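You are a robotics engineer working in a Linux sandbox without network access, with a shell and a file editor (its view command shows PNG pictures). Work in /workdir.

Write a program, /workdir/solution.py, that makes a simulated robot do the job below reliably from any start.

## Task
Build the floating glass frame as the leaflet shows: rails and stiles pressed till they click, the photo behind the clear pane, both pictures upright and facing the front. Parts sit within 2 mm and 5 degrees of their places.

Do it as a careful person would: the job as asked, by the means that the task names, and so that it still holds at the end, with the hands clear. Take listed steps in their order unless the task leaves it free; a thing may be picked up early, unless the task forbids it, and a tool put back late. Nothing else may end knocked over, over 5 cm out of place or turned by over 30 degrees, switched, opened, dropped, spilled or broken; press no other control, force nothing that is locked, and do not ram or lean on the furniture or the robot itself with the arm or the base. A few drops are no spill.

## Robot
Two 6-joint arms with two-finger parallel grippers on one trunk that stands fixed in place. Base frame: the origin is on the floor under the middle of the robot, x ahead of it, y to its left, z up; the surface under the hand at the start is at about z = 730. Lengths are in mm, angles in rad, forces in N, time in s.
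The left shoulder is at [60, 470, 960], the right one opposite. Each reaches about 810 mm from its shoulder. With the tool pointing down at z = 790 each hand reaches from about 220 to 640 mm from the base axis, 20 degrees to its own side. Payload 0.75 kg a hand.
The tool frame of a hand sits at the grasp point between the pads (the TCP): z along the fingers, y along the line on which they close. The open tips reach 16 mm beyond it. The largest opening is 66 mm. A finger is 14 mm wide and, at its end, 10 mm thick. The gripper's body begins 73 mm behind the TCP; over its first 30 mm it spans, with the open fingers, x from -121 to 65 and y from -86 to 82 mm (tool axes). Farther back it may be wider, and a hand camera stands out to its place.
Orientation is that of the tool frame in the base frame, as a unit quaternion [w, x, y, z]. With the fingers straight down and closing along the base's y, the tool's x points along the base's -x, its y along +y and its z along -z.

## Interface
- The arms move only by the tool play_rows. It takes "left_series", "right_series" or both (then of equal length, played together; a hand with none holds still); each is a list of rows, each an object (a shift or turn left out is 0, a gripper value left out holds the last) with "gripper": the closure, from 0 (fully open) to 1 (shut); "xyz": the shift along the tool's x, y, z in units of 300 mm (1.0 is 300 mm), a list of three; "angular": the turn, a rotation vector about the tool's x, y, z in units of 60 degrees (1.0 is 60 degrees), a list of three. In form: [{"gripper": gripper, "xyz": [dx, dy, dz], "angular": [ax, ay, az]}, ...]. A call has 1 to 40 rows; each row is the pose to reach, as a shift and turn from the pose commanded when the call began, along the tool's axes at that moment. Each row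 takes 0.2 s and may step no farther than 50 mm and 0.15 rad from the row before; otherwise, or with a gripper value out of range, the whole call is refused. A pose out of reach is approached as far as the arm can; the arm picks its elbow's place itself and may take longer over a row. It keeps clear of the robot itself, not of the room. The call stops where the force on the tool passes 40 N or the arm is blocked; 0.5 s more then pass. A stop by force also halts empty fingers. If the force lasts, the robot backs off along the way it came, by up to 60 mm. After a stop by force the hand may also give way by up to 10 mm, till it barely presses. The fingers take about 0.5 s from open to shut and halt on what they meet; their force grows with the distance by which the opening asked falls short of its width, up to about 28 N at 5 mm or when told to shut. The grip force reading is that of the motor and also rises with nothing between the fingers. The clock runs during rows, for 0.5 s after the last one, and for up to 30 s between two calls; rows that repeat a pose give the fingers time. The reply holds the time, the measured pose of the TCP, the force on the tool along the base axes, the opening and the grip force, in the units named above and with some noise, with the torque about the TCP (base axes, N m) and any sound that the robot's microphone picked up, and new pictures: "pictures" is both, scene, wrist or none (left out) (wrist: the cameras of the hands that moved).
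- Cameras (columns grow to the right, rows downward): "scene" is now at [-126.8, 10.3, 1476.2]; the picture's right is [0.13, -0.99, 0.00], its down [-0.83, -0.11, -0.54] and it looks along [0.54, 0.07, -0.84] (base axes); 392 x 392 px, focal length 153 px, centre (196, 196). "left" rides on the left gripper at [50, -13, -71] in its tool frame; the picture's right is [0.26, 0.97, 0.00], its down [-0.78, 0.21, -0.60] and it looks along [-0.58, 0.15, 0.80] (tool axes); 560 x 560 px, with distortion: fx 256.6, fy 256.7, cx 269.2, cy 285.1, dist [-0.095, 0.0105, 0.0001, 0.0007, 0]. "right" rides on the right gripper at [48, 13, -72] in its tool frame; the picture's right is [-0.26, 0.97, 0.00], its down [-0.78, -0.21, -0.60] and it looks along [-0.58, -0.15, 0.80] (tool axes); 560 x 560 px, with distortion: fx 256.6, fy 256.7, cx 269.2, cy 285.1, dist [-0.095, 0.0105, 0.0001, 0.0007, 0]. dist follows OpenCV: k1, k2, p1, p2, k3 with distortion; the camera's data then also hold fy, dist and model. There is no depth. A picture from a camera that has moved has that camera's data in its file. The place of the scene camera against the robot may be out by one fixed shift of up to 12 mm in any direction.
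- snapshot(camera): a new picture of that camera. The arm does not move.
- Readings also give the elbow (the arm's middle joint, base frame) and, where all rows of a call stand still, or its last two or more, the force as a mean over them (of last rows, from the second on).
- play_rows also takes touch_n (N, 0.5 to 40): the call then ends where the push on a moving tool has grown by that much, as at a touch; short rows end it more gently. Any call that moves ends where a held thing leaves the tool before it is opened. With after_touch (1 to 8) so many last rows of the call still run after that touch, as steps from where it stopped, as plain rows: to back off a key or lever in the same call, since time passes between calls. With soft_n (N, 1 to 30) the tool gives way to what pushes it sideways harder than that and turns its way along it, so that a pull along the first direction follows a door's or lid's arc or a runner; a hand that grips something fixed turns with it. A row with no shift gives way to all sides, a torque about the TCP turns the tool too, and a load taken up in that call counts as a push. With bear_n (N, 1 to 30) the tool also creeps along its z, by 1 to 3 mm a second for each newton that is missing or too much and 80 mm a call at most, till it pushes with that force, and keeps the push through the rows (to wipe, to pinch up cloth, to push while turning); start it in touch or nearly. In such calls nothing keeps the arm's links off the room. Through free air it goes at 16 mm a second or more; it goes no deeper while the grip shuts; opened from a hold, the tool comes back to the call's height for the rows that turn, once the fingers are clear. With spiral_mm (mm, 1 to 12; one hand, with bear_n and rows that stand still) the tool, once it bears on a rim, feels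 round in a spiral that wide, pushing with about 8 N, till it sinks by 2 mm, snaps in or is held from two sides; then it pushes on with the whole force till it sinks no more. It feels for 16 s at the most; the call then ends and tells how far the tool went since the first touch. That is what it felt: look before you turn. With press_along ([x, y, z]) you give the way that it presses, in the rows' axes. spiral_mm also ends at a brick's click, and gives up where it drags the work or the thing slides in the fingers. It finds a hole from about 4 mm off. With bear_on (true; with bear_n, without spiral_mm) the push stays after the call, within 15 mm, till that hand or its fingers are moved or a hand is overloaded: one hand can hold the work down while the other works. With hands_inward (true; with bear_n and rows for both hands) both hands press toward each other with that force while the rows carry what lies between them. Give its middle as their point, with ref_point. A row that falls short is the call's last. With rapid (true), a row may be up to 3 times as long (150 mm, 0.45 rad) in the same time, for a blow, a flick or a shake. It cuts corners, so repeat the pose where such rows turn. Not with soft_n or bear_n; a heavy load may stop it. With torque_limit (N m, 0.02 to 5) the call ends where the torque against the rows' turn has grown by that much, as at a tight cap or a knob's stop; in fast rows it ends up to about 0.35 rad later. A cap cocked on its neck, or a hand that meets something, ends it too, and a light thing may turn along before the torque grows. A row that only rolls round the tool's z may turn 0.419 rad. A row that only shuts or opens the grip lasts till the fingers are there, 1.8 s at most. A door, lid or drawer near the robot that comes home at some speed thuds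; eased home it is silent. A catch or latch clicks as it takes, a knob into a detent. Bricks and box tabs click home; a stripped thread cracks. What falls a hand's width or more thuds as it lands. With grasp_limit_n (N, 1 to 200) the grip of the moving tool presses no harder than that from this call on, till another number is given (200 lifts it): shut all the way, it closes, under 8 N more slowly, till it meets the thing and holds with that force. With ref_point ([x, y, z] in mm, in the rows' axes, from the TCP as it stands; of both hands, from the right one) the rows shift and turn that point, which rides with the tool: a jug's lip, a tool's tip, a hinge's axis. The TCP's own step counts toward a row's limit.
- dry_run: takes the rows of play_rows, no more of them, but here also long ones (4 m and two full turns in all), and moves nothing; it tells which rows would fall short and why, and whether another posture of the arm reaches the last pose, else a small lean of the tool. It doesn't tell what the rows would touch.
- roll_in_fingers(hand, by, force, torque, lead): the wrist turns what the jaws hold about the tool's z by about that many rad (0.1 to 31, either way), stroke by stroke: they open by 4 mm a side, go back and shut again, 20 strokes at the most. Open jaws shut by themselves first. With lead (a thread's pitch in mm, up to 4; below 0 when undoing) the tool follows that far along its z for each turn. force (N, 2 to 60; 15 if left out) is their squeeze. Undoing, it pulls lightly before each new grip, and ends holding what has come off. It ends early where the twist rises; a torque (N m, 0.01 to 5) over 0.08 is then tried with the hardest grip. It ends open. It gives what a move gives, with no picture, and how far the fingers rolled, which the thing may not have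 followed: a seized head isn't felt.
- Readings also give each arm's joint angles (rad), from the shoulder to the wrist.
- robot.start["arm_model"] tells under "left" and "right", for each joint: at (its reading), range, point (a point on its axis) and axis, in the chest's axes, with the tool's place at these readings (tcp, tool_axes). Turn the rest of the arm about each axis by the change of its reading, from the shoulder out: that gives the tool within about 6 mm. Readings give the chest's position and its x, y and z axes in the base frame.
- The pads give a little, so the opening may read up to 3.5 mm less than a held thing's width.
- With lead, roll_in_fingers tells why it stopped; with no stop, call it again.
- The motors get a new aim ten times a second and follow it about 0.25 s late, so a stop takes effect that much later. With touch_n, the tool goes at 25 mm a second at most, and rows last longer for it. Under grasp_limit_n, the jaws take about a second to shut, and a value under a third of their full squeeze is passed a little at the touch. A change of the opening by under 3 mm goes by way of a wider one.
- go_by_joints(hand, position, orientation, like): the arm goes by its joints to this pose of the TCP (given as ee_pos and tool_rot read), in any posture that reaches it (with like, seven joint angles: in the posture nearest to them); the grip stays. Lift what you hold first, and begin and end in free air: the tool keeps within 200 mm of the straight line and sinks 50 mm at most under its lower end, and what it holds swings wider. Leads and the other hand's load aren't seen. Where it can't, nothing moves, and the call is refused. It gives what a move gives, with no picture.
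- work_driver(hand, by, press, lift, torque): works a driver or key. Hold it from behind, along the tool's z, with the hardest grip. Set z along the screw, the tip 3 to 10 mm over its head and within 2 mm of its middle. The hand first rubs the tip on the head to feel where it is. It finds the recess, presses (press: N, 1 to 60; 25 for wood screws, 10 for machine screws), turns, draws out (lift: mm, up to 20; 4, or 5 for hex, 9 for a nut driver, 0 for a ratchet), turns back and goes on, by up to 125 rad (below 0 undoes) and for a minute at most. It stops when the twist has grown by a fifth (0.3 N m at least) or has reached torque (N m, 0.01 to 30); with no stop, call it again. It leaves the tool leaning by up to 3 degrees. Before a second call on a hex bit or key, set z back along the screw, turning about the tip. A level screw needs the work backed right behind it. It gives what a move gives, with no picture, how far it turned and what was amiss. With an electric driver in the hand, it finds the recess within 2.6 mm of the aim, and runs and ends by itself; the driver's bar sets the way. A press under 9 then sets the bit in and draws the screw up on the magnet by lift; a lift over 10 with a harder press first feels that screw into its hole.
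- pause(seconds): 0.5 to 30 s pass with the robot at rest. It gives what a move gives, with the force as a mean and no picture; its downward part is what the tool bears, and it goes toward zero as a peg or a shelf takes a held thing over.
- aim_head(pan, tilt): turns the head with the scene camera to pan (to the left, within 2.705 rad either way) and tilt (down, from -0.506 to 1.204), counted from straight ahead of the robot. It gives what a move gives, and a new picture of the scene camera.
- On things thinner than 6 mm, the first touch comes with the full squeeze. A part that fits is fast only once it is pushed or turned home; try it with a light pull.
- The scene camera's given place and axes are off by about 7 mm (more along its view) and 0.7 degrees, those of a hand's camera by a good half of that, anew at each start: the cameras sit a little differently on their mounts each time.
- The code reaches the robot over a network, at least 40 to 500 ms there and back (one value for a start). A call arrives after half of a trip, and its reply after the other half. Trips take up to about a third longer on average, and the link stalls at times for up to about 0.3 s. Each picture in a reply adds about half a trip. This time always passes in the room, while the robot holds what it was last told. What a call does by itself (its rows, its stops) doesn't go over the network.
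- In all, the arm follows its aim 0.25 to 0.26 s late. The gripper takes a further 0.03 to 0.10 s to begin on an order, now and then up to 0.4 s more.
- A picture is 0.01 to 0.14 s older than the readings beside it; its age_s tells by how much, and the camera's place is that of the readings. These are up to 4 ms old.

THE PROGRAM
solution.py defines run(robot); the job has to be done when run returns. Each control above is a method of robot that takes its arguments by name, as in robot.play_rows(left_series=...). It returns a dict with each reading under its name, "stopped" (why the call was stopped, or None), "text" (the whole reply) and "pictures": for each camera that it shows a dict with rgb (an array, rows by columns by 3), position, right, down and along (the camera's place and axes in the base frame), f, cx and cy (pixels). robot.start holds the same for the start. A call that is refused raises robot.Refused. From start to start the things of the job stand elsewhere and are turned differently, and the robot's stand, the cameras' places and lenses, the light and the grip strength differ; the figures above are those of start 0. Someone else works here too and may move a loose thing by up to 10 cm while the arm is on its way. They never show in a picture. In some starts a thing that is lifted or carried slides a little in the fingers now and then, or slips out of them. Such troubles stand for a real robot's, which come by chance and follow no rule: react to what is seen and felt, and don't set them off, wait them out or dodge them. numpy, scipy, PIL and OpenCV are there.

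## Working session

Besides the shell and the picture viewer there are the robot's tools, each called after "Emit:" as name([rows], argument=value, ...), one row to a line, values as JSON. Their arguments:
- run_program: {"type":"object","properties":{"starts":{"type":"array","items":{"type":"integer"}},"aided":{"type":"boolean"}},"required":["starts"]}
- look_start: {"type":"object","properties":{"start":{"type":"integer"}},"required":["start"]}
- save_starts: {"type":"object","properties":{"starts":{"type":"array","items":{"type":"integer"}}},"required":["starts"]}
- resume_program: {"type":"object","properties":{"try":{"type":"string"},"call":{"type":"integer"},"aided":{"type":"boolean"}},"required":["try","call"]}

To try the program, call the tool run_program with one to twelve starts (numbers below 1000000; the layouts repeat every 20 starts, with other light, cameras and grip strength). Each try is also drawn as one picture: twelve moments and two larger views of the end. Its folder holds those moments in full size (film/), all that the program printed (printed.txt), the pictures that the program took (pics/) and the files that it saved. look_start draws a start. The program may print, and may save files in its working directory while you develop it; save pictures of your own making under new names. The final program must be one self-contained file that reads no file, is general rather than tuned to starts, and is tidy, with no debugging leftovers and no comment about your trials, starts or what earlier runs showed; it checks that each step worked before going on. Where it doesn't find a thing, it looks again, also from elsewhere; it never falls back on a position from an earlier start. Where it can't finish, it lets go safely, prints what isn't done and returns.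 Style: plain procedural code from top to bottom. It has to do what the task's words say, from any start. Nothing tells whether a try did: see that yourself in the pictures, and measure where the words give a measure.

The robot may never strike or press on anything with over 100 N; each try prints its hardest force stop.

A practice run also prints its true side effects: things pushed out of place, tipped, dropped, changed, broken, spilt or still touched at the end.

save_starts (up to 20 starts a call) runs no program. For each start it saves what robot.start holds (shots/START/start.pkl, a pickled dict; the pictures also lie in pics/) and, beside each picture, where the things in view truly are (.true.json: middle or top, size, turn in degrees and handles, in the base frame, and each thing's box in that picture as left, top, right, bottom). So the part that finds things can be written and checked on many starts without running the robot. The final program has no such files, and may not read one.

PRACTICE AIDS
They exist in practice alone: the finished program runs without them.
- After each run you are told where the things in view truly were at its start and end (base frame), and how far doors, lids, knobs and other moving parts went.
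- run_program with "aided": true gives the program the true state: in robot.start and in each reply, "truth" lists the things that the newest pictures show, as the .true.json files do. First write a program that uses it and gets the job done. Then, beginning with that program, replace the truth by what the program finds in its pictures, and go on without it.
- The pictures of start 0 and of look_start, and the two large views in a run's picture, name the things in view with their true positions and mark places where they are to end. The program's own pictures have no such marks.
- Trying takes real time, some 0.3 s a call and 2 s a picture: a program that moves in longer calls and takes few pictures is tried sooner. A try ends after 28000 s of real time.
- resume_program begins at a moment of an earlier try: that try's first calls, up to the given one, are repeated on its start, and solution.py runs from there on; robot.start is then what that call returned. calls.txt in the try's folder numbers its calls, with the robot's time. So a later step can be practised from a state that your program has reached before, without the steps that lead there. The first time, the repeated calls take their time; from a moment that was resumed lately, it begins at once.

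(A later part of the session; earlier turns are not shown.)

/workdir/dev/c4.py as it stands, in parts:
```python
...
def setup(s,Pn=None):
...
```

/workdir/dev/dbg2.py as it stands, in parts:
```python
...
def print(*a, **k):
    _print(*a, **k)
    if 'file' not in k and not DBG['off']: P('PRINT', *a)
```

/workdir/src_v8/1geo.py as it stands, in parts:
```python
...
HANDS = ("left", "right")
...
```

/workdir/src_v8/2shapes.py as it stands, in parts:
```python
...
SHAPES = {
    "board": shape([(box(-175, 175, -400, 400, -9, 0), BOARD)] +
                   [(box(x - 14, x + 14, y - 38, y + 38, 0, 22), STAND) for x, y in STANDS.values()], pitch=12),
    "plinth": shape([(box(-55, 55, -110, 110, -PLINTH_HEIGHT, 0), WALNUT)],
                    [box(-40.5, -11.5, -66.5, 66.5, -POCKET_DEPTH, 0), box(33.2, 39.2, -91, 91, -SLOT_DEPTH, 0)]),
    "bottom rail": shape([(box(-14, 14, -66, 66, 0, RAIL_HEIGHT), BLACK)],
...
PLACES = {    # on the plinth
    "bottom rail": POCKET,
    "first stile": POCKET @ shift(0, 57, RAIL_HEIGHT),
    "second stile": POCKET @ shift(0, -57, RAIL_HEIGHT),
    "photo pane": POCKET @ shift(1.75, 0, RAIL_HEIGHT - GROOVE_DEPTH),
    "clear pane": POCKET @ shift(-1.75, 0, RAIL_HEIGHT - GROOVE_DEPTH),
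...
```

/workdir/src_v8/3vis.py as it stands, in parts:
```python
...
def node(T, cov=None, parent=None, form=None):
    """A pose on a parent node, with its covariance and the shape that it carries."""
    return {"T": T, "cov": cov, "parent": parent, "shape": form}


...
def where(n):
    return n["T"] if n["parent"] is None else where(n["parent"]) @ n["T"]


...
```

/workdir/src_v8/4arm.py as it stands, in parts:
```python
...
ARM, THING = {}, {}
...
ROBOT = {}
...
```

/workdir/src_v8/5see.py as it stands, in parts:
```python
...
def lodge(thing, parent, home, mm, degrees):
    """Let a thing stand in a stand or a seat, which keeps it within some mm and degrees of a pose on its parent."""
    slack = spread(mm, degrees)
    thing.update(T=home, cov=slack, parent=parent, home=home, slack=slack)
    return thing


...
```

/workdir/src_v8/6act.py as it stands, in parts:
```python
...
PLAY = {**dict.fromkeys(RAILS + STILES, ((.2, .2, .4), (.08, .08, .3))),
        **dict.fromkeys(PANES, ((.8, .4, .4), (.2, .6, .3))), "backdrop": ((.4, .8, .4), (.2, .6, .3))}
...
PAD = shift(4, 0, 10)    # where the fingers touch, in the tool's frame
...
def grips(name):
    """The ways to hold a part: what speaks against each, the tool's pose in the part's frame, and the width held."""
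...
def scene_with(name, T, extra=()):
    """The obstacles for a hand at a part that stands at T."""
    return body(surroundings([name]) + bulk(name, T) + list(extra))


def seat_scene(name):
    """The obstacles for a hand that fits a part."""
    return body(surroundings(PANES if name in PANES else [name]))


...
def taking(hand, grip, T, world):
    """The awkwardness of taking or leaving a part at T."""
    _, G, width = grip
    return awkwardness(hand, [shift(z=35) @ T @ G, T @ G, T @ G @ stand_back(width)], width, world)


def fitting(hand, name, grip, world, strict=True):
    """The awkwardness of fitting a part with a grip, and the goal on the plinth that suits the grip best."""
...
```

```bash
cd /workdir && cat dev/alarms.py; echo ------; cat dev/hov.py; echo ------; cat dev/h1.py; echo -----; cat dev/dbg2.py; echo ----; cat dev/t9.py; cat lg lr; ls runs | tail -8
```

```text
import re,glob,sys,numpy as np
for f in sorted(glob.glob('runs/02[6-9]*/log.txt')+glob.glob('runs/03*/log.txt')):
    L=open(f).read().splitlines()
    for i,l in enumerate(L):
        m=re.search(r'PRINT the (.*?) is not (where it was|between the fingers)',l)
        if not m or m[1]=='plinth': continue
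        name=m[1]
        j=next((k for k in range(i,0,-1) if 'LOOK' in L[k] and "['%s']"%name in L[k]),None)
        if j is None: continue
        c=re.search(name[:6]+r' (\d+/\d+\(\d+/\d+\))',L[j])
        def at(l): return np.array([float(x) for x in re.search(r'at \[(.*?)\]',l)[1].split()])
        a=next((at(L[k]) for k in range(j,i) if name+' moved' in L[k]),None)
        b=next((at(L[k]) for k in range(i,len(L)) if name+' moved' in L[k] and 'LOOK' not in L[k]),None)
        d='?' if a is None or b is None else '%.0f mm %.0f deg'%(np.linalg.norm(a[:2]-b[:2]),abs((a[5]-b[5]+90)%180-90))
        print(f.split('/')[1],L[j].split(']')[0],name,'|',m[2],c[1] if c else '-',d)
------
import re,glob,numpy as np,collections
C=collections.Counter(); N=collections.Counter()
for f in sorted(glob.glob('runs/03[3568]*/log.txt')):
    L=open(f).read().splitlines()
    for i,l in enumerate(L):
        m=re.search(r'HOVER (.*?) (\d+) moves',l)
        if not m: continue
        n=int(m[2]); ms=[]
        for k in range(i-1,0,-1):
            if len(ms)>=n: break
            q=re.search(r'miss \[(.*?)\]',L[k])
            if q: ms.append([float(x) for x in q[1].split()])
        ms=np.array(ms[::-1]).reshape(-1,3); N[n]+=1
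        big=[ (np.abs(ms[j:j+3].mean(0)).max()) for j in range(len(ms)-2)]
        if big and max(big)>2.2 and '199' not in f: print(f.split('/')[1],l.split(']')[0],m[1],n,np.round(max(big),1),ms[:,2])
print(sorted(N.items()))
------
exec(open('dev/off.py').read()); exec(open('dev/dbg2.py').read()); DBG['off']=True
load('runs/038_start204/seen_358.pkl'); T0=THING['backdrop']['T']; G=THING['backdrop']['grip'][0]
print('belief vs nominal', tw(G@T0))
load('runs/038_start204/look_363.pkl'); name='backdrop'; th=THING[name]; views=[ARM[h]['view'] for h in HANDS]
for h in HANDS: predict_tool(h)
free=[th]+[ARM[h]['tool'] for h in HANDS]; before=save(free); hand='left'
for lab,B in (('belief',T0),('nominal',inv(G))):
  for sw in (-9,0,9):
    for mm in (0,9,18,27):
        T=inv(tool(hand))@shift(z=-mm)@tool(hand)@PAD@turn(Y,sw)@inv(PAD)@B
        th.update(T=T,cov=spread((5,1,5),(1.5,4,1.5),T)); t=time.time()
        c=fit(views,list(THING.values())+robot_nodes(),free); f,e=c.sum(0)[:2]
        print(lab,sw,mm,'score %.0f'%(f-.4*e),c[list(THING).index(name)],tw(G@th['T']),'%.1fs'%(time.time()-t)); restore(before)
-----


# ======== DEBUG HARNESS (not part of the solution)
import sys, pickle, time, io, os, traceback
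np.set_printoptions(precision=2, suppress=True, linewidth=220)
DBG = {'n': 0, 'rgb': {}, 't0': time.time(), 't': 0, 'off': False}
def tw(T):
    d = twist(T); return np.r_[d[:3], np.degrees(d[3:])].round(2)
def sd(n):
    d = np.sqrt(np.diag(n['cov'])); return np.r_[d[:3], np.degrees(d[3:])].round(2)
LOGF = None
def P(*a):
    global LOGF
    if LOGF is None: LOGF = sys.stdout if DBG['off'] else open('log.txt', 'w')
    print('[%d %.0fs]' % (DBG['n'], DBG['t']), *a, file=LOGF, flush=True)
_make_view = make_view
def make_view(picture, camera_node):
    v = _make_view(picture, camera_node); v['call'] = DBG['n']
    DBG['rgb'][id(v['image'])] = (v['image'], cv2.imencode('.png', picture['rgb'])[1])
    for k in list(DBG['rgb'])[:-8]:
        if not any(a.get('view', {}).get('image') is DBG['rgb'][k][0] for a in ARM.values()): del DBG['rgb'][k]
    return v
class _Pk(pickle.Pickler):
    def persistent_id(self, o):
        if isinstance(o, dict) and 'tangents' in o:
            for k, s in SHAPES.items():
                if s is o: return ('s', k)
        if isinstance(o, np.ndarray) and id(o) in DBG['rgb']: return ('i', DBG['rgb'][id(o)][1].tobytes())
class _Up(pickle.Unpickler):
    def persistent_load(self, p):
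        if p[0] == 's': return SHAPES[p[1]]
        b = np.frombuffer(p[1], np.uint8); im = cv2.GaussianBlur(cv2.imdecode(b, 1).astype(np.float32), (0, 0), .5) + 12
        DBG['rgb'][id(im)] = (im, b); return im
def dump(tag, **extra):
    if DBG['off']: return
    with open('%s_%03d.pkl' % (tag, DBG['n']), 'wb') as f:
        _Pk(f).dump({'ARM': ARM, 'THING': THING, 'n': DBG['n'], 'JOB': {k: v for k, v in ROBOT.items() if k != 'robot'}, **extra})
def load(path):
    DBG['rgb'].clear()
    d = _Up(open(path, 'rb')).load()
    ARM.clear(); ARM.update(d['ARM']); THING.clear(); THING.update(d['THING']); ROBOT.update(d['JOB']); DBG['n'] = d['n']
    return d
_call = call
def call(control, **a):
    if DBG['t'] > DBG.get('cap', 1e9): raise Cap()
    r = _call(control, **a); DBG['n'] += 1; DBG['t'] = r.get('t', DBG['t']); DBG['key'] = keyof(r)
    if control == 'snapshot' and 'heard' in r['text']: P('SNAPSHOT', r['text'])
    if control != 'snapshot':
        hs = [h for h in HANDS if h + '_series' in a] or [a.get('hand', 'left')]; h = hs[0]
        extra = [l for l in r['text'].split('\n') if not l.startswith(('left_', 'right_', 'chest', 'head', 't:')) and 'joints allow' not in l]
        P('   ', h[0], len(a.get(h + '_series', [])), [k for k in a if 'series' not in k] or '', 'at', tool(h)[:3, 3], 'F', r[h + '_contact_force'], 'op', r[h + '_opening'], r['stopped'] or '', extra or '', {k: r[k] for k in r if 'sound' in k} or '')
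    return r
_play = play
def play(hand, postures, *a, **k):
    r = _play(hand, postures, *a, **k); G = frames(ARM[hand]['geometry'], postures[-1])[-1]
    P('        miss', tool(hand)[:3, 3] - G[:3, 3], np.degrees(twist(tool(hand) @ inv(G))[3:]), 'dq', np.degrees(ARM[hand]['q'] - postures[-1]), 'side', ARM[hand]['side'].astype(int))
    return r
_interpret = interpret
def interpret(views, wanted=(), **k):
    hands = [h for h in HANDS if any(v is ARM[h]['view'] for v in views)]
    dump('look', hands=hands, wanted=wanted, k=k)
    T0 = {h: tool(h) for h in HANDS}; W0 = {n: t['T'] for n, t in THING.items()}; t = time.process_time()
    c = _interpret(views, wanted, **k)
    P('LOOK', hands, wanted, '%.1fs' % (time.process_time() - t), ' '.join('%s %d/%d' % (n[:6], *v[:2]) + ('(%d/%d)' % (*v[3:],) if n in wanted else '') for n, v in c.items() if v[1]))
    for h in hands: P('      innov', h[0], tw(inv(T0[h]) @ tool(h)), 'sd', sd(ARM[h]['tool']))
    for n, th in THING.items():
        m = apart(W0[n], th['T'])
        if n in wanted or m[0] > 1 or m[1] > 1: P('      ', n, 'moved', tw(inv(W0[n]) @ th['T']), 'at', tw(inv(where(THING['plinth'])) @ where(th)), 'sd', sd(th))
    dump('seen', hands=hands)
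    return c
def checkpoint(label):
    if DBG['off']: return
    dump('state'); open('states.txt','a').write('%d %s %s\n' % (DBG['n'], DBG.get('key'), label)); P('CHECKPOINT', label)
def keyof(r):
    return '%.1f' % r['t'] if 'left_ee_pos' in r else '/'.join('%.0f' % x for x in list(r['pictures'].values())[0]['position'])
def resume(robot):
    if robot.start.get('t', 1) < .5: return None
    best = None
    for l in open('/workdir/resume.txt').read().splitlines():
        r, n = l.split()[:2]; n = int(n)
        f = [f for f in ('/workdir/runs/%s/%s_%03d.pkl' % (r, k, n) for k in ('state', 'seen')) if os.path.exists(f)][0]
        load(f); s = robot.start
        if 'left_ee_pos' in s: d = sum(np.linalg.norm(frames(nominal(h), ARM[h]['read'])[-1][:3, 3] - s[h + '_ee_pos']) for h in HANDS)
        else: d = sum(np.linalg.norm((frames(nominal(h), ARM[h]['read'])[-1] @ ARM[h]['camera']['T'])[:3, 3] - p['position']) for h, p in s['pictures'].items())
        if best is None or d < best[0]: best = d, f
    load(best[1]); ROBOT['robot'] = robot; P('RESUMED', best); print('RESUMED', best)
    return best[1]
def rel(name):
    T = inv(where(THING['plinth']) @ PLACES[name]) @ where(THING[name])
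    return tw(T @ turn(Z, 180) if T[0, 0] < 0 else T)
_plan = plan
def plan(name):
    t = time.process_time(); r = _plan(name)
    P('PLAN', name, r[0], 'cost %.1f' % r[1][0], 'pad', (r[1][1] @ PAD)[:3, 3], 'dir', r[1][1][:3, 2], 'camx', r[1][1][:3, 0], 'stop', None if r[2] is None else tw(inv(where(THING['plinth'])) @ r[2]), '%.1fs' % (time.process_time() - t))
    return r
_law = look_at_work
def look_at_work(name, *a, **k):
    _law(name, *a, **k); o = foot_offsets(name) if 'goal' in THING[name] else np.zeros((4, 3))
    T = inv(THING[name]['goal']) @ inv(where(THING['plinth'])) @ where(THING[name]); R = THING[name]['goal'][:3, :3]
    P('REL', name, 'low', o[0].round(1), 'z', o[1:, 2].round(1), 'rot', (R @ tw(T)[3:]).round(1), 'plinth', where(THING['plinth'])[:2, 3].round(1))
class Cap(BaseException): pass
def guarded(f):
    def run(robot):
        try: f(robot)
        except (Exception, Cap): P(traceback.format_exc()); print(traceback.format_exc()[-300:])
        P('END real %.0f s, cpu %.0f s' % (time.time() - DBG['t0'], time.process_time()))
    return run
def traced(f):
    def g(hand, name, *a):
        P('BEGIN', f.__name__, name, *a[:1]); r = f(hand, name, *a); P('RESULT', f.__name__, name, r); return r
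    return g
_pf = press_frame
def press_frame(hand):
    P('BEGIN press_frame'); _pf(hand); P('RESULT press_frame', rel('top rail'), where(THING['plinth'])[:2, 3])
enter, push_home, let_go, carry_over, probe = map(traced, (enter, push_home, let_go, carry_over, probe))
def FO(name):
    o = foot_offsets(name); return 'low', o[0].round(1), 'high', o[3].round(1)
_hover, _press, _glide, _to = hover, press, glide, lean_of
def hover(hand, name, *a):
    n = DBG['n']; r = _hover(hand, name, *a); P('HOVER', name, DBG['n'] - n, 'moves', *FO(name)); return r
def press(hand, name, *a):
    _press(hand, name, *a); P('FOOT', *FO(name))
def glide(hand, goal, pace=12., touching=False):
    _glide(hand, goal, pace, touching)
    for name in held(hand):
        if touching and 'goal' in THING[name]: P('FOOT', *FO(name))
def lean_of(name):
    r = _to(name); P('TOP', r if r is None else round(r, 1), rel(name), 'tool', [apply(inv(where(THING['plinth']) @ PLACES[name]) @ tool(h), PAD[:3, 3]).round(1) for h in HANDS], [ARM[h]['opening'] for h in HANDS]); return r
_fit_in = fit_in
def fit_in(hand, name):
    checkpoint('held '+name); return _fit_in(hand, name)
_install = install
def install(name):
    DBG['cap'] = DBG['t'] + DBG.get('allow', 420)
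    if THING[name]['parent'] is not THING['plinth']: _install(name)
    P('DONE', name, rel(name), 'clicks', ROBOT['clicks']); checkpoint('in ' + name); DBG['cap'] = 1e9
_print = print
def print(*a, **k):
    _print(*a, **k)
    if 'file' not in k and not DBG['off']: P('PRINT', *a)
----
DBG['allow'] = 900
run = guarded(run)
#!/bin/bash
# lg RUN from to [pattern-to-drop]
awk -v a=$2 -v b=$3 '/^\[[0-9]+ /{n=substr($1,2)+0} n>=a&&n<=b' runs/$1/log.txt | sed 's/  */ /g; s/\[ /[/g; s/ \]/]/g' | grep -v -E "${4:-XXXX}" | cut -c1-${W:-230}
#!/bin/bash
# lr RUN from to : compact view
./lg $1 $2 $3 'miss \[|innov|moved|LOOK|BEGIN' | sed -E 's/ sd \[[^]]*\]//; s/ op [0-9.]+//; s/ [0-9]+s\]/]/; s/REL [a-z]+ [a-z]+/  R/; s/ at \[[^]]*\]//; s/plinth \[([-0-9.]+) ([-0-9.]+) ?[-0-9.]*\]/p \1 \2/; s/ F \[([-0-9.]+), ([-0-9.]+), ([-0-9.]+)\]/ F \1 \2 \3/; s/(HOVER|RESULT [a-z_]+) (photo pane|clear pane|top rail|bottom rail|first stile|second stile|backdrop)/\1/; s/ \(.low., array\(//; s/ seat \[0. 0. 0.\]//' | awk '/^\[[0-9]+\] [lr] /{printf "%s", $0; next} {sub(/^\[[0-9]+\] +/," "); print}' | cut -c1-${W:-260}
038_start195
038_start196
038_start197
038_start198
038_start199
038_start201
038_start204
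038_start213
```

```bash
cd /workdir && cat src/3vis.py; cat dev/fake.py; cat dev/off.py
```

```text
# ---------------------------------------------------------------- fitting shapes to the edges in pictures


def node(T, cov=None, parent=None, form=None):
    """A pose on a parent node, with its covariance and the shape that it carries."""
    return {"T": T, "cov": cov, "parent": parent, "shape": form}


def chain(n):
    return [] if n is None else chain(n["parent"]) + [n]


def where(n):
    return n["T"] if n["parent"] is None else where(n["parent"]) @ n["T"]


def camera_pose(picture):
    axes = np.c_[picture["right"], picture["down"], picture["along"]]
    return pose(picture["position"], Rotation.from_matrix(axes).as_matrix())


def make_view(picture, camera_node):
    return {"image": cv2.GaussianBlur(picture["rgb"].astype(np.float32), (0, 0), .5) + 12, "node": camera_node,
            "f": np.array([picture["f"], picture.get("fy", picture["f"])]),
            "centre": np.array([picture["cx"], picture["cy"]]) - .5, "dist": np.array(picture.get("dist", np.zeros(5)))}


def project(view, points):
    """Pixels of points given in the camera's frame; far off the picture for what it cannot see."""
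    xy = points[:, :2] / np.maximum(points[:, 2:], 1e-3)
    r2 = np.sum(xy * xy, axis=1, keepdims=True)
    k1, k2, p1, p2 = view["dist"][:4]
    bent = xy * (1 + k1 * r2 + k2 * r2 * r2) + 2 * xy * (xy @ [p2, p1])[:, None] + r2 * [p2, p1]
    return np.where(r2 < 4.5, bent * view["f"] + view["centre"], -1e4)


def in_picture(view, pixels):
    return (pixels > 5).all(1) & (pixels < view["image"].shape[0] - 6).all(1)


def cast(things, origin, rays):
    """What rays from a point meet first: distance, material, surface normal and index of the thing."""
    count = len(rays)
    depth, material = np.full(count, np.inf), np.full(count, UNKNOWN)
    normal, owner = np.zeros((count, 3)), np.full(count, -1)
    for index, thing in enumerate(things):
        T, form = where(thing), thing["shape"]
        start, ways = apply(inv(T), origin), rays @ T[:3, :3]
        planes = form["planes"].transpose(1, 0, 2)
        slope = planes[..., :3] @ ways.T
        slope[slope == 0] = 1e-9
        reach = (planes[..., 3] - planes[..., :3] @ start)[..., None] / slope
        entries = np.where(slope < 0, reach, -np.inf)
        enter, leave = entries.max(0), np.where(slope > 0, reach, np.inf).min(0)
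        enter[(enter > leave) | (enter < 1)] = np.inf
        distance = enter.min(0)
        nearer = np.flatnonzero(distance < depth)
        block = enter[:, nearer].argmin(0)
        depth[nearer], owner[nearer] = distance[nearer], index
        material[nearer] = form["materials"][block]
        normal[nearer] = planes[entries[:, block, nearer].argmax(0), block, :3] @ T[:3, :3].T
        if form["hollow"] is not None:
            spot = start + ways[nearer] * distance[nearer, None]
            inside = ((spot > form["hollow"][0] + .02) & (spot < form["hollow"][1] - .02)).all(1)
            material[nearer[inside]] = HOLLOW
    return depth, material, normal, owner


def in_sight(view, things, points):
    """Which of the points lie in the picture with none of the things before them."""
    camera = where(view["node"])
    rays = points - camera[:3, 3]
    depth = cast(things, camera[:3, 3], unit(rays))[0]
    return in_picture(view, project(view, apply(inv(camera), points))) & (depth > np.linalg.norm(rays, axis=1) - 2)


def visible_edges(view, things):
    """Points on the things' edges that the view should show, with the step in colour to expect at each."""
    camera = where(view["node"])
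    parts = []
    for index, thing in enumerate(things):
        T, form = where(thing), thing["shape"]
        points, tangents = apply(T, form["points"]), form["tangents"] @ T[:3, :3].T
        sideways = unit(np.cross(points - camera[:3, 3], tangents))
        probe = np.full(len(points), .8 if form["materials"][0] == GLASS else .05)
        parts.append((points + form["radii"][:, None] * sideways, tangents, sideways, np.abs(form["radii"]), probe,
                      np.full(len(points), index), form["lines"] + 1000 * index, form["crosswise"]))
    parts = [np.concatenate(p) for p in zip(*parts)]
    shown = in_picture(view, project(view, apply(inv(camera), parts[0])))
    points, tangents, sideways, radius, probe, owner, line, crosswise = (p[shown] for p in parts)
    pixels = project(view, apply(inv(camera), points))
    along = project(view, apply(inv(camera), points + .1 * tangents)) - pixels
    rays = points - camera[:3, 3]
    distance = np.linalg.norm(rays, axis=1)
    aside = sideways * (probe * distance / view["f"][0] + .25 * radius)[:, None]
    (da, ma, na, oa), (db, mb, nb, ob) = (cast(things, camera[:3, 3], unit(rays + s * aside)) for s in (1, -1))
    slack = 1 + 3 * radius + 2 * probe
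    keep = (np.minimum(da, db) > distance - slack) & (ma != HAND) & (mb != HAND)
    keep &= np.linalg.norm(along, axis=1) * distance / view["f"][0] > .02
    keep &= ((oa == owner) & (da < distance + 2 * slack)) | ((ob == owner) & (db < distance + 2 * slack))
    keep &= ((ma != mb) | (np.sum(na * nb, axis=1) < .8)) & ((ma != HOLLOW) | (mb != HOLLOW))
    step = COLOURS[ma] - COLOURS[mb]
    step -= .7 * step.mean(1, keepdims=True)
    green = (ma == GLASS).astype(float) - (mb == GLASS)
    step = np.where(green[:, None] != 0, green[:, None] * [-1.6, 1.1, .5], unit(step))
    signed = ma != mb
    step[~signed] = 3 ** -.5
    edges = {"points": points, "pixels": pixels, "across": unit(along[:, ::-1] * [-1, 1]), "owner": owner,
             "line": line, "crosswise": crosswise, "step": step, "signed": signed,
             "plain": signed & ~FAINT[ma, mb] & ~FAINT[mb, ma]}
    return {key: value[keep] for key, value in edges.items()}


def edge_candidates(view, edges, reach):
    """For each edge point the best colour steps across it within reach: their offsets (px) and strengths."""
    offsets = np.arange(-reach - 2, reach + 2.1, .5)
    across = edges["across"]
    profile = 0
    for slide in (-1.5, 0, 1.5):
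        at = edges["pixels"] + slide * across[:, ::-1] * [-1, 1]
        grid = (at[:, None] + offsets[None, :, None] * across[:, None]).astype(np.float32)
        profile = profile + cv2.remap(view["image"], grid, None, cv2.INTER_CUBIC, borderMode=cv2.BORDER_REPLICATE) / 3
    rise = profile[:, 4:] - profile[:, :-4]
    level = (profile[:, 4:] + profile[:, :-4]) / 2
    contrast = np.einsum("nsc,nc->ns", rise / level, edges["step"])
    slope = np.einsum("nsc,nc->ns", rise, edges["step"] / level.mean(1))
    flip = np.where(edges["signed"][:, None], 1, np.sign(contrast))
    contrast, slope = contrast * flip, slope * flip
    left, mid, right = slope[:, :-2], slope[:, 1:-1], slope[:, 2:]
    peak = np.where((mid > left) & (mid >= right), np.maximum(contrast[:, 1:-1], 0), 0)
    best = np.argsort(-peak, axis=1)[:, :2 + int(reach // 3)]
    left, mid, right, peak = (np.take_along_axis(a, best, 1) for a in (left, mid, right, peak))
    place = offsets[3:-3][best] + .25 * (left - right) / np.minimum(left - 2 * mid + right, -1e-9)
    return np.where(peak > 0, place, 0), peak ** 2 / (peak ** 2 + .12 ** 2) * np.where(edges["signed"], 1, .6)[:, None]


def edge_jacobian(view, edges, things, free):
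    """How far each edge point moves across its edge (px) when the free nodes move."""
    camera = where(view["node"])
    local = apply(inv(camera), edges["points"])
    gradient = np.stack([np.sum((project(view, local + .01 * axis) - edges["pixels"]) * edges["across"], axis=1) / .01
                         for axis in (X, Y, Z)], axis=1) @ camera[:3, :3].T
    J = np.zeros((len(local), 6 * len(free)))
    for k, n in enumerate(free):
        carries = np.array([any(n is c for c in chain(t)) for t in things], float)[edges["owner"]]
        carries -= any(n is c for c in chain(view["node"]))
        T = where(n)
        g = gradient @ T[:3, :3] * carries[:, None]
        J[:, 6 * k:6 * k + 6] = np.c_[g, np.cross(apply(inv(T), edges["points"]), g)]
    return J


def edge_trust(lines):
    """The weight of each edge point: points on one line share much of their error."""
    _, line, members = np.unique(lines, return_inverse=True, return_counts=True)
    return 1 / (.3 ** 2 + members[line] * .2 ** 2)


def agreement(residuals, place, strength, width):
    """Per point and candidate: how well it bears out the given offsets of the edge points."""
    return strength * np.exp(-.5 * ((residuals[..., None] - place) / width) ** 2)


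def coarse_search(J, place, strength, mean, cov):
    """The change of the poses that most edge points agree on, by sampling ever closer to the best samples."""
    pick = RNG.permutation(len(J))[:300]
    J, place, strength = J[pick], place[pick], strength[pick]
    root = np.linalg.cholesky(cov)
    _, effect, ways = np.linalg.svd(J @ root, full_matrices=False)
    ways = root @ ways[:int(np.clip(np.sum(effect > 8), 1, 14))].T
    grid = np.arange(-70, 70.1, .5)
    centre, scatter = np.zeros(ways.shape[1]), np.eye(ways.shape[1])
    for width in (4, 3, 2.5, 2, 1.6, 1.3, 1.1, 1):
        table = np.log1p(4 * agreement(grid[:, None], place, strength, width).max(2)).T.astype(np.float32)
        trials = centre + RNG.standard_normal((1500, len(centre))) @ np.linalg.cholesky(scatter).T
        trials[0], trials[1] = centre, 0
        cells = np.clip(np.rint((trials @ (J @ ways).T + J @ mean + 70) * 2), 0, len(grid) - 1).astype(int)
        cost = 1.5 * np.sum(trials ** 2, axis=1) - table[np.arange(len(J)), cells].sum(1) * 260 / max(len(J), 100)
        best = trials[np.argsort(cost)[:40]]
        centre = best[:10].mean(0)
        scatter = .8 * np.cov(best.T) + .1 * scatter
    return mean + ways @ best[0]


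def joint_covariance(nodes):
    cov = np.zeros((6 * len(nodes),) * 2)
    for k, n in enumerate(nodes):
        cov[6 * k:6 * k + 6, 6 * k:6 * k + 6] = n["cov"]
    return cov


def fit(views, things, free):
    """Move the free nodes so that the things' edges lie on the pictures' edges; update their covariances.

    Returns for each thing how many of its edge points were found, how many should show and how many might, and the
    first two counts again for the edges that run across its length."""
    start, prior = [n["T"] for n in free], joint_covariance(free)
    precision, reach = np.linalg.inv(prior), None
    while reach != 3:
        found = [(v, e) for v in views for e in [visible_edges(v, things)] if len(e["owner"])]
        if not found:
            return np.zeros((len(things), 5))
        J = np.vstack([edge_jacobian(v, e, things, free) for v, e in found])
        if reach is None:
            reach = int(np.clip(2.5 * np.sqrt(np.percentile(np.sum(J @ prior * J, axis=1), 90)), 5, 60))
        else:
            reach = 14 if reach > 20 else 5 if reach > 5 else 3
        place, strength = (np.vstack(a) for a in zip(*[edge_candidates(v, e, reach) for v, e in found]))
        trust = np.concatenate([edge_trust(e["line"]) for _, e in found])
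        back = np.concatenate([twist(inv(n["T"]) @ T) for n, T in zip(free, start)])
        change = coarse_search(J, place, strength, back, prior) if reach > 5 else np.zeros(len(back))
        for width in (2.5, 2, 1.5, 1.2, 1, 1, .8, .8) if reach > 3 else (.8, .7, .6, .6, .6):
            votes = agreement(J @ change, place, strength, width)
            total = votes.sum(1) + 1e-9
            weight = total / (total + .25) * trust
            information = precision + J.T @ (J * weight[:, None])
            change = np.linalg.solve(information, precision @ back + J.T @ (weight * (votes * place).sum(1) / total))
        for k, n in enumerate(free):
            n["T"] = n["T"] @ from_twist(change[6 * k:6 * k + 6])
    cov = np.linalg.inv(information)
    for k, n in enumerate(free):
        n["cov"] = cov[6 * k:6 * k + 6, 6 * k:6 * k + 6]
    owner, signed, plain, crosswise = (np.concatenate([e[key] for _, e in found])
                                       for key in ("owner", "signed", "plain", "crosswise"))
    hit = signed & (agreement(J @ change, place, strength, .8).max(1) > .2)
    kinds = (hit, hit | plain, signed, hit & crosswise, (hit | plain) & crosswise)
    return np.stack([np.bincount(owner[kind], minlength=len(things)) for kind in kinds], axis=1)


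def save(nodes):
    return [(n, n["T"], n["cov"]) for n in nodes]


def restore(saved):
    for n, T, cov in saved:
        n["T"], n["cov"] = T, cov


def best_fit(views, things, free, good, doubts, firm=()):
    """Fit again, trusting the free nodes ever less, until the counts are good; keep the best fit.

    Firm nodes are fitted too, but always trusted alike."""
    before, tries = save([*free, *firm]), []
    for doubt in doubts:
        restore(before)
        for n in free:
            n["cov"] = n["cov"] * doubt ** 2
        counts = fit(views, things, [*free, *firm])
        tries.append((good(counts), counts[:, 0].sum() * doubt ** -.03, counts, save([*free, *firm])))
        if tries[-1][0]:
            break
    _, _, counts, after = max(tries, key=lambda t: t[:2])
    restore(after)
    return counts
# the whole program on an ideal robot without pictures: fake.py LAYOUT[:x,y] ...
exec(open('dev/c4.py').read())
import io
class Fake:
    class Refused(Exception): pass
    def __init__(s): s.cmd={h:frames(nominal(h),ARM[h]['command'])[-1] for h in HANDS}; s.op={h:66 for h in HANDS}; s.t=0
    def pause(s,seconds): return {'t':s.t,'text':'','stopped':None,'left_contact_force':0,'left_opening':0,'left_ee_pos':frames(nominal('left'),ARM['left']['read'])[-1][:3,3],'left_tool_rot':np.roll(Rotation.from_matrix(frames(nominal('left'),ARM['left']['read'])[-1][:3,:3]).as_quat(),1),'left_opening':s.op['left']}
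    def play_rows(s,**a):
        (k,rows),=a.items(); h=k[:-7]; assert 1<=len(rows)<=40; last=np.eye(4); s.t+=.2*len(rows)+1.2; text=''
        for r in rows:
            if 'gripper' in r: s.op[h]=DBG['w'] if r['gripper']==1 else 66*(1-r['gripper']); continue
            T=from_twist(np.r_[np.array(r['xyz'])*300,np.array(r['angular'])*np.pi/3]); mm,dg=apart(last,T); last=T
            assert mm<=50 and dg<=8.59,(mm,dg)
        s.cmd[h]=s.cmd[h]@last; T=DBG.pop('to',None)
        T=frames(nominal(h),ARM[h]['read'])[-1] if T is None else T
        x,y,z,w=Rotation.from_matrix(T[:3,:3]).as_quat()
        return {'t':s.t,'text':DBG.pop('text',''),'stopped':None,h+'_ee_pos':T[:3,3],h+'_tool_rot':[w,x,y,z],h+'_opening':s.op[h],h+'_contact_force':[0,0,0]}
_p2,_b2,_pk2,_s2=play,bear,pick,send
def send(h,c):
    if 'goal' in DBG: DBG['to']=DBG.pop('goal')
    r=_s2(h,c); return r
def play(h,ps,touching=False):
    c=frames(nominal(h),ps[-1])[-1]; DBG['goal']=c; _p2(h,ps); take_reading(h,c)
def bear(h,steps,*a):
    DBG['goal']=steps[-1][0]
    if steps[-1][1][2]<-9.5: DBG['text']='heard: snap'
    _b2(h,steps,*a)
def pick(name,h,g,stop): DBG['w']=g[2]-.5; _pk2(name,h,g,stop)
def snapshots(h): return []
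def likeliest(v,n,starts,cov): return starts[len(starts)//2 if len(starts)==5 else 0]
def keyof(r): return ''
def interpret(v,wanted=()): return {n:np.full(5,100) for n in THING}
def get_bearings(r): ROBOT.update(robot=r,clicks=0,setbacks=0)
def P(*a):
    if a[0] in ('PLAN','DONE') or 0: _print('  ',*[x for x in (a if a[0]!='PLAN' else a[:6]+a[6:8]+a[10:])])
if '-q' in sys.argv:
    def P(*a):
        if a[0]=='PLAN': _print('  %s %s %s %s%s'%(a[1][:6],a[2][0],a[3][5:],a[5].round().astype(int)[1:],'' if a[11] is None else ' ->'),end='')
    def print(*a):
        if 'its place.' not in a[0]: _print(*a)
for a in sys.argv[1:]:
    if a[0]=='-': continue
    s,_,p=a.partition(':'); setup(int(s),eval(p) if p else None); _print('\nlayout',a,where(THING['plinth'])[:2,3])
    for h in HANDS:
        ARM[h]["command"] = ARM[h]["read"] + lead(h, ARM[h]["read"], np.zeros(6)); calibrate_camera(h,DBG['st']['pictures'][h])
    DBG['t']=0; run(Fake()); _print(' t',round(DBG['t']))
# offline helpers: exec(open('dev/off.py').read())
import sys,pickle,time,json
sys.path.append('/workdir'); import build
exec(build.src)
np.set_printoptions(precision=2,suppress=True,linewidth=220)
def tw(T):
    d=twist(T); return np.r_[d[:3],np.degrees(d[3:])].round(2)
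def sd(n):
    d=np.sqrt(np.diag(n['cov'])); return np.r_[d[:3],np.degrees(d[3:])].round(2)
def montage(ims,path,w=3):
    ims=list(ims); w=min(w,len(ims))
    ims=[cv2.resize(i,ims[0].shape[1::-1]) for i in ims]
    while len(ims)%w: ims.append(np.zeros_like(ims[0]))
    cv2.imwrite(path,np.vstack([np.hstack(ims[i:i+w]) for i in range(0,len(ims),w)]))
def overlay(view, things, scale=1.5, gamma=0.75, text=''):
    im=np.clip(view['image']-12,0,255)[...,::-1]
    im=(255*(im/255)**gamma).astype(np.uint8)
    im=cv2.resize(im,None,fx=scale,fy=scale,interpolation=cv2.INTER_CUBIC)
    e=visible_edges(view,things)
    if len(e['owner']):
        pl,st=edge_candidates(view,e,3)
        ok=agreement(np.zeros(len(pl)),pl,st,.8).max(1)>.2
        for p,o,s in zip(e['pixels'],ok,e['signed']):
            q=((p+.5)*scale-.5)*16
            cv2.circle(im,(int(q[0]),int(q[1])),12,((0,255,0) if s else (255,255,0)) if o else ((0,0,255) if s else (255,0,255)),-1,cv2.LINE_AA,4)
    if view['image'].shape[0]>=560:
        R=where(view['node'])[:3,:3]; k=int(np.round(np.degrees(np.arctan2(R[2,0],-R[2,1]))/90))%4
        im=np.ascontiguousarray(np.rot90(im,k))
    cv2.putText(im,text,(5,18),0,0.55,(0,255,255),1)
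    return im
```

```bash
cd /workdir && cat > dev/b1.py <<'EOF'
# backdrop grip options per layout
exec(open('dev/c4.py').read())
ROBOT['setbacks']=0
for s in [int(a) for a in sys.argv[1:]]:
    setup(s)
    for n in list(PLACES)[:-1]:
        THING[n]=lodge(node(None,form=SHAPES[n]),THING['plinth'],PLACES[n],*PLAY[n])
    name='backdrop'; T=where(THING[name]); here,there=scene_with(name,T),seat_scene(name)
    out=[]
    for hand in HANDS:
        for g in grips(name):
            a=taking(hand,g,T,here)
            if a==np.inf: continue
            b=fitting(hand,name,g,there)[0]
            if b==np.inf: continue
            p=(g[1]@PAD)[:3,3]
            out.append((g[0]+a+b,hand[0],round(p[1]),round(215-p[2]),round(np.degrees(np.arccos(-g[1][2,2]))),round(g[0],1),round(a,1),round(b,1)))
    print('layout',s,where(THING['plinth'])[:2,3])
    for o in sorted(out)[:7]: print('   %.2f'%o[0],o[1:])
EOF
python dev/b1.py 4 8 1 6 0; grep -h "PLAN backdrop" runs/03[68]*/log.txt | cut -c1-120
```

```text
layout 4 [575.  50.]
layout 8 [475. 150.]
   3.31 ('l', 48, 20, 72, np.float64(3.1), np.float64(0.2), np.float64(0.0))
   3.60 ('l', 32, 20, 72, np.float64(2.5), np.float64(1.1), np.float64(0.0))
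   3.66 ('r', -48, 20, 72, np.float64(3.1), np.float64(0.0), np.float64(0.5))
   3.77 ('r', -48, 20, 72, np.float64(3.1), np.float64(0.0), np.float64(0.7))
   4.10 ('l', 48, 20, 72, np.float64(3.1), np.float64(1.0), np.float64(0.0))
   4.36 ('l', 32, 20, 72, np.float64(2.5), np.float64(1.9), np.float64(0.0))
   4.41 ('l', 48, 20, 60, np.float64(2.9), np.float64(1.5), np.float64(0.0))
layout 1 [525.   0.]
   2.43 ('r', -32, 20, 60, np.float64(2.3), np.float64(0.2), np.float64(0.0))
   2.61 ('r', -32, 20, 48, np.float64(2.1), np.float64(0.0), np.float64(0.5))
   2.72 ('r', -48, 20, 48, np.float64(2.7), np.float64(0.0), np.float64(0.0))
   2.77 ('r', -32, 20, 72, np.float64(2.5), np.float64(0.3), np.float64(0.0))
   2.92 ('r', -48, 20, 60, np.float64(2.9), np.float64(0.0), np.float64(0.0))
   2.92 ('r', -48, 20, 60, np.float64(2.9), np.float64(0.0), np.float64(0.0))
   2.92 ('r', -48, 20, 48, np.float64(2.7), np.float64(0.0), np.float64(0.2))
layout 6 [525. 100.]
layout 0 [475.  50.]
   2.08 ('r', -32, 20, 48, np.float64(2.1), np.float64(0.0), np.float64(0.0))
   2.43 ('r', -32, 20, 60, np.float64(2.3), np.float64(0.2), np.float64(0.0))
   2.72 ('r', -48, 20, 48, np.float64(2.7), np.float64(0.0), np.float64(0.0))
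   2.72 ('r', -48, 20, 48, np.float64(2.7), np.float64(0.0), np.float64(0.0))
   2.77 ('r', -32, 20, 72, np.float64(2.5), np.float64(0.3), np.float64(0.0))
   2.89 ('r', -16, 20, 48, np.float64(1.4), np.float64(1.4), np.float64(0.1))
   2.92 ('r', -48, 20, 60, np.float64(2.9), np.float64(0.0), np.float64(0.0))
[341 839s] PLAN backdrop right cost 2.1 pad [  0. -32. 195.] dir [ 0.    0.74 -0.67] camx [-0.    0.67  0.74] stop [-148
[351 892s] PLAN backdrop left cost 0.6 pad [  0.   0. 195.] dir [ 0.   -0.57 -0.82] camx [ 0.   -0.82  0.57] stop None 3
[302 696s] PLAN backdrop right cost 3.1 pad [  0. -48. 195.] dir [ 0.    0.95 -0.31] camx [-0.   -0.31 -0.95] stop None 
[304 813s] PLAN backdrop right cost 0.6 pad [  0.   0. 195.] dir [ 0.    0.57 -0.82] camx [-0.    0.82  0.57] stop None 
[313 749s] PLAN backdrop right cost 2.1 pad [  0. -32. 195.] dir [ 0.    0.74 -0.67] camx [-0.    0.67  0.74] stop None 
[315 778s] PLAN backdrop right cost 2.1 pad [  0. -32. 195.] dir [ 0.    0.74 -0.67] camx [-0.    0.67  0.74] stop None 
[307 734s] PLAN backdrop right cost 2.1 pad [  0. -32. 195.] dir [ 0.    0.74 -0.67] camx [-0.    0.67  0.74] stop None 
[305 692s] PLAN backdrop right cost 3.1 pad [  0. -48. 195.] dir [ 0.    0.95 -0.31] camx [-0.   -0.31 -0.95] stop [-144
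[316 750s] PLAN backdrop left cost 2.5 pad [  0.  32. 195.] dir [ 0.   -0.95 -0.31] camx [ 0.   -0.31  0.95] stop None 2
[348 852s] PLAN backdrop right cost 2.1 pad [  0. -32. 195.] dir [ 0.    0.74 -0.67] camx [-0.    0.67  0.74] stop [-143
[357 906s] PLAN backdrop left cost 0.6 pad [  0.   0. 195.] dir [ 0.   -0.57 -0.82] camx [ 0.   -0.82  0.57] stop None 3
[297 723s] PLAN backdrop right cost 1.2 pad [  0. -16. 195.] dir [ 0.    0.57 -0.82] camx [-0.    0.82  0.57] stop None 
[307 788s] PLAN backdrop right cost 2.3 pad [  0. -32. 195.] dir [ 0.    0.87 -0.5 ] camx [-0.    0.5   0.87] stop None 
[303 783s] PLAN backdrop right cost 0.6 pad [  0.   0. 195.] dir [ 0.    0.57 -0.82] camx [-0.    0.82  0.57] stop None 
[328 712s] PLAN backdrop right cost 2.1 pad [  0. -32. 195.] dir [ 0.    0.74 -0.67] camx [-0.    0.67  0.74] stop None 
[313 796s] PLAN backdrop right cost 2.3 pad [  0. -32. 195.] dir [ 0.    0.87 -0.5 ] camx [-0.    0.5   0.87] stop None 
[333 687s] PLAN backdrop right cost 3.1 pad [  0. -48. 195.] dir [ 0.    0.95 -0.31] camx [-0.    0.31  0.95] stop [-223
[342 720s] PLAN backdrop left cost 3.1 pad [  0.  48. 195.] dir [ 0.   -0.95 -0.31] camx [ 0.   -0.31  0.95] stop None 0
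[294 644s] PLAN backdrop right cost 0.6 pad [  0.   0. 195.] dir [ 0.    0.57 -0.82] camx [-0.    0.82  0.57] stop None 
[345 869s] PLAN backdrop right cost 0.6 pad [  0.   0. 195.] dir [ 0.    0.57 -0.82] camx [-0.    0.82  0.57] stop None 
[291 690s] PLAN backdrop right cost 2.1 pad [  0. -32. 195.] dir [ 0.    0.74 -0.67] camx [-0.    0.67  0.74] stop [-187
[303 742s] PLAN backdrop left cost 0.6 pad [  0.   0. 195.] dir [ 0.   -0.57 -0.82] camx [ 0.   -0.82  0.57] stop None 2
[313 665s] PLAN backdrop right cost 0.6 pad [  0.   0. 195.] dir [ 0.    0.57 -0.82] camx [-0.    0.82  0.57] stop None 
[322 661s] PLAN backdrop right cost 2.1 pad [  0. -32. 195.] dir [ 0.    0.74 -0.67] camx [-0.    0.67  0.74] stop None 
[552 873s] PLAN backdrop right cost 2.1 pad [  0. -32. 195.] dir [ 0.    0.74 -0.67] camx [-0.    0.67  0.74] stop None 
[314 717s] PLAN backdrop right cost 2.1 pad [  0. -32. 195.] dir [ 0.    0.74 -0.67] camx [-0.    0.67  0.74] stop None 
[329 665s] PLAN backdrop right cost 3.1 pad [  0. -48. 195.] dir [ 0.    0.95 -0.31] camx [-0.    0.31  0.95] stop [-144
[342 714s] PLAN backdrop left cost 2.5 pad [  0.  32. 195.] dir [ 0.   -0.95 -0.31] camx [ 0.   -0.31  0.95] stop None 0
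[282 579s] PLAN backdrop right cost 3.1 pad [  0. -48. 195.] dir [ 0.    0.95 -0.31] camx [-0.    0.31  0.95] stop [-123
[301 627s] PLAN backdrop right cost 1.9 pad [  0. -32. 195.] dir [ 0.    0.57 -0.82] camx [-0.    0.82  0.57] stop [-150
[313 660s] PLAN backdrop left cost 3.1 pad [  0.  48. 195.] dir [ 0.   -0.95 -0.31] camx [ 0.   -0.31  0.95] stop None 0
```

```bash
cd /workdir && cat > dev/b2.py <<'EOF'
# backdrop: cost to take and to fit, by y
exec(open('dev/c4.py').read())
ROBOT['setbacks']=0
for s in [int(a) for a in sys.argv[1:]]:
    setup(s)
    for n in list(PLACES)[:-1]:
        THING[n]=lodge(node(None,form=SHAPES[n]),THING['plinth'],PLACES[n],*PLAY[n])
    name='backdrop'; T=where(THING[name]); here,there=scene_with(name,T),seat_scene(name)
    print('layout',s,where(THING['plinth'])[:2,3])
    for label,f in (('take',lambda h,g:taking(h,g,T,here)),('fit',lambda h,g:fitting(h,name,g,there)[0])):
        best={}
        for hand in HANDS:
            for g in grips(name):
                a=f(hand,g)
                if a==np.inf: continue
                p=(g[1]@PAD)[:3,3]; key=(hand[0],round(p[1]),round(215-p[2]))
                best[key]=min(best.get(key,(99,)),(round(float(a),1),round(np.degrees(np.arccos(-g[1][2,2])))))
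        print('  ',label,sorted(best.items()))
EOF
python dev/b2.py 4 8 6
```

```text
layout 4 [575.  50.]
   take [(('r', -48, 12), (0.0, 72)), (('r', -48, 20), (0.1, 72)), (('r', -32, 12), (0.1, 72)), (('r', -32, 20), (0.5, 72)), (('r', -16, 12), (2.2, 60)), (('r', -16, 20), (3.3, 48)), (('r', 0, 20), (4.1, 48))]
   fit [(('l', 0, 12), (1.5, 72)), (('l', 0, 20), (1.8, 72)), (('l', 16, 12), (0.8, 72)), (('l', 16, 20), (0.7, 72)), (('l', 32, 12), (0.4, 72)), (('l', 32, 20), (0.4, 72)), (('l', 48, 12), (0.1, 72)), (('l', 48, 20), (0.2, 72))]
layout 8 [475. 150.]
   take [(('l', 32, 12), (0.9, 72)), (('l', 32, 20), (1.1, 72)), (('l', 48, 12), (0.2, 72)), (('l', 48, 20), (0.2, 72)), (('r', -48, 12), (0.0, 20)), (('r', -48, 20), (0.0, 20)), (('r', -32, 12), (0.0, 20)), (('r', -32, 20), (0.0, 20)), (('r', -16, 12), (0.0, 35)), (('r', -16, 20), (0.0, 35)), (('r', 0, 12), (0.0, 35)), (('r', 0, 20), (0.1, 35)), (('r', 16, 12), (0.5, 35)), (('r', 16, 20), (1.3, 35)), (('r', 32, 12), (1.6, 35)), (('r', 48, 12), (2.6, 35))]
   fit [(('l', -48, 12), (0.0, 20)), (('l', -48, 20), (0.0, 20)), (('l', -32, 12), (0.0, 20)), (('l', -32, 20), (0.0, 20)), (('l', -16, 12), (0.0, 20)), (('l', -16, 20), (0.0, 20)), (('l', 0, 12), (0.0, 20)), (('l', 0, 20), (0.0, 20)), (('l', 16, 12), (0.0, 20)), (('l', 16, 20), (0.0, 20)), (('l', 32, 12), (0.0, 20)), (('l', 32, 20), (0.0, 0)), (('l', 48, 12), (0.0, 0)), (('l', 48, 20), (0.0, 0)), (('r', -48, 12), (0.5, 72)), (('r', -48, 20), (0.5, 72)), (('r', -32, 12), (1.6, 72))]
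layout 6 [525. 100.]
   take [(('r', -48, 12), (0.0, 35)), (('r', -48, 20), (0.0, 35)), (('r', -32, 12), (0.0, 35)), (('r', -32, 20), (0.0, 35)), (('r', -16, 12), (0.1, 35)), (('r', -16, 20), (0.0, 35)), (('r', 0, 12), (0.6, 35)), (('r', 0, 20), (0.5, 35)), (('r', 16, 12), (1.6, 35)), (('r', 16, 20), (2.2, 35)), (('r', 32, 12), (3.5, 35))]
   fit [(('l', -48, 12), (0.5, 48)), (('l', -48, 20), (0.5, 48)), (('l', -32, 12), (0.0, 48)), (('l', -32, 20), (0.3, 48)), (('l', -16, 12), (0.0, 48)), (('l', -16, 20), (0.0, 48)), (('l', 0, 12), (0.0, 48)), (('l', 0, 20), (0.0, 35)), (('l', 16, 12), (0.0, 35)), (('l', 16, 20), (0.0, 35)), (('l', 32, 12), (0.0, 35)), (('l', 32, 20), (0.0, 35)), (('l', 48, 12), (0.0, 35)), (('l', 48, 20), (0.0, 35))]
```

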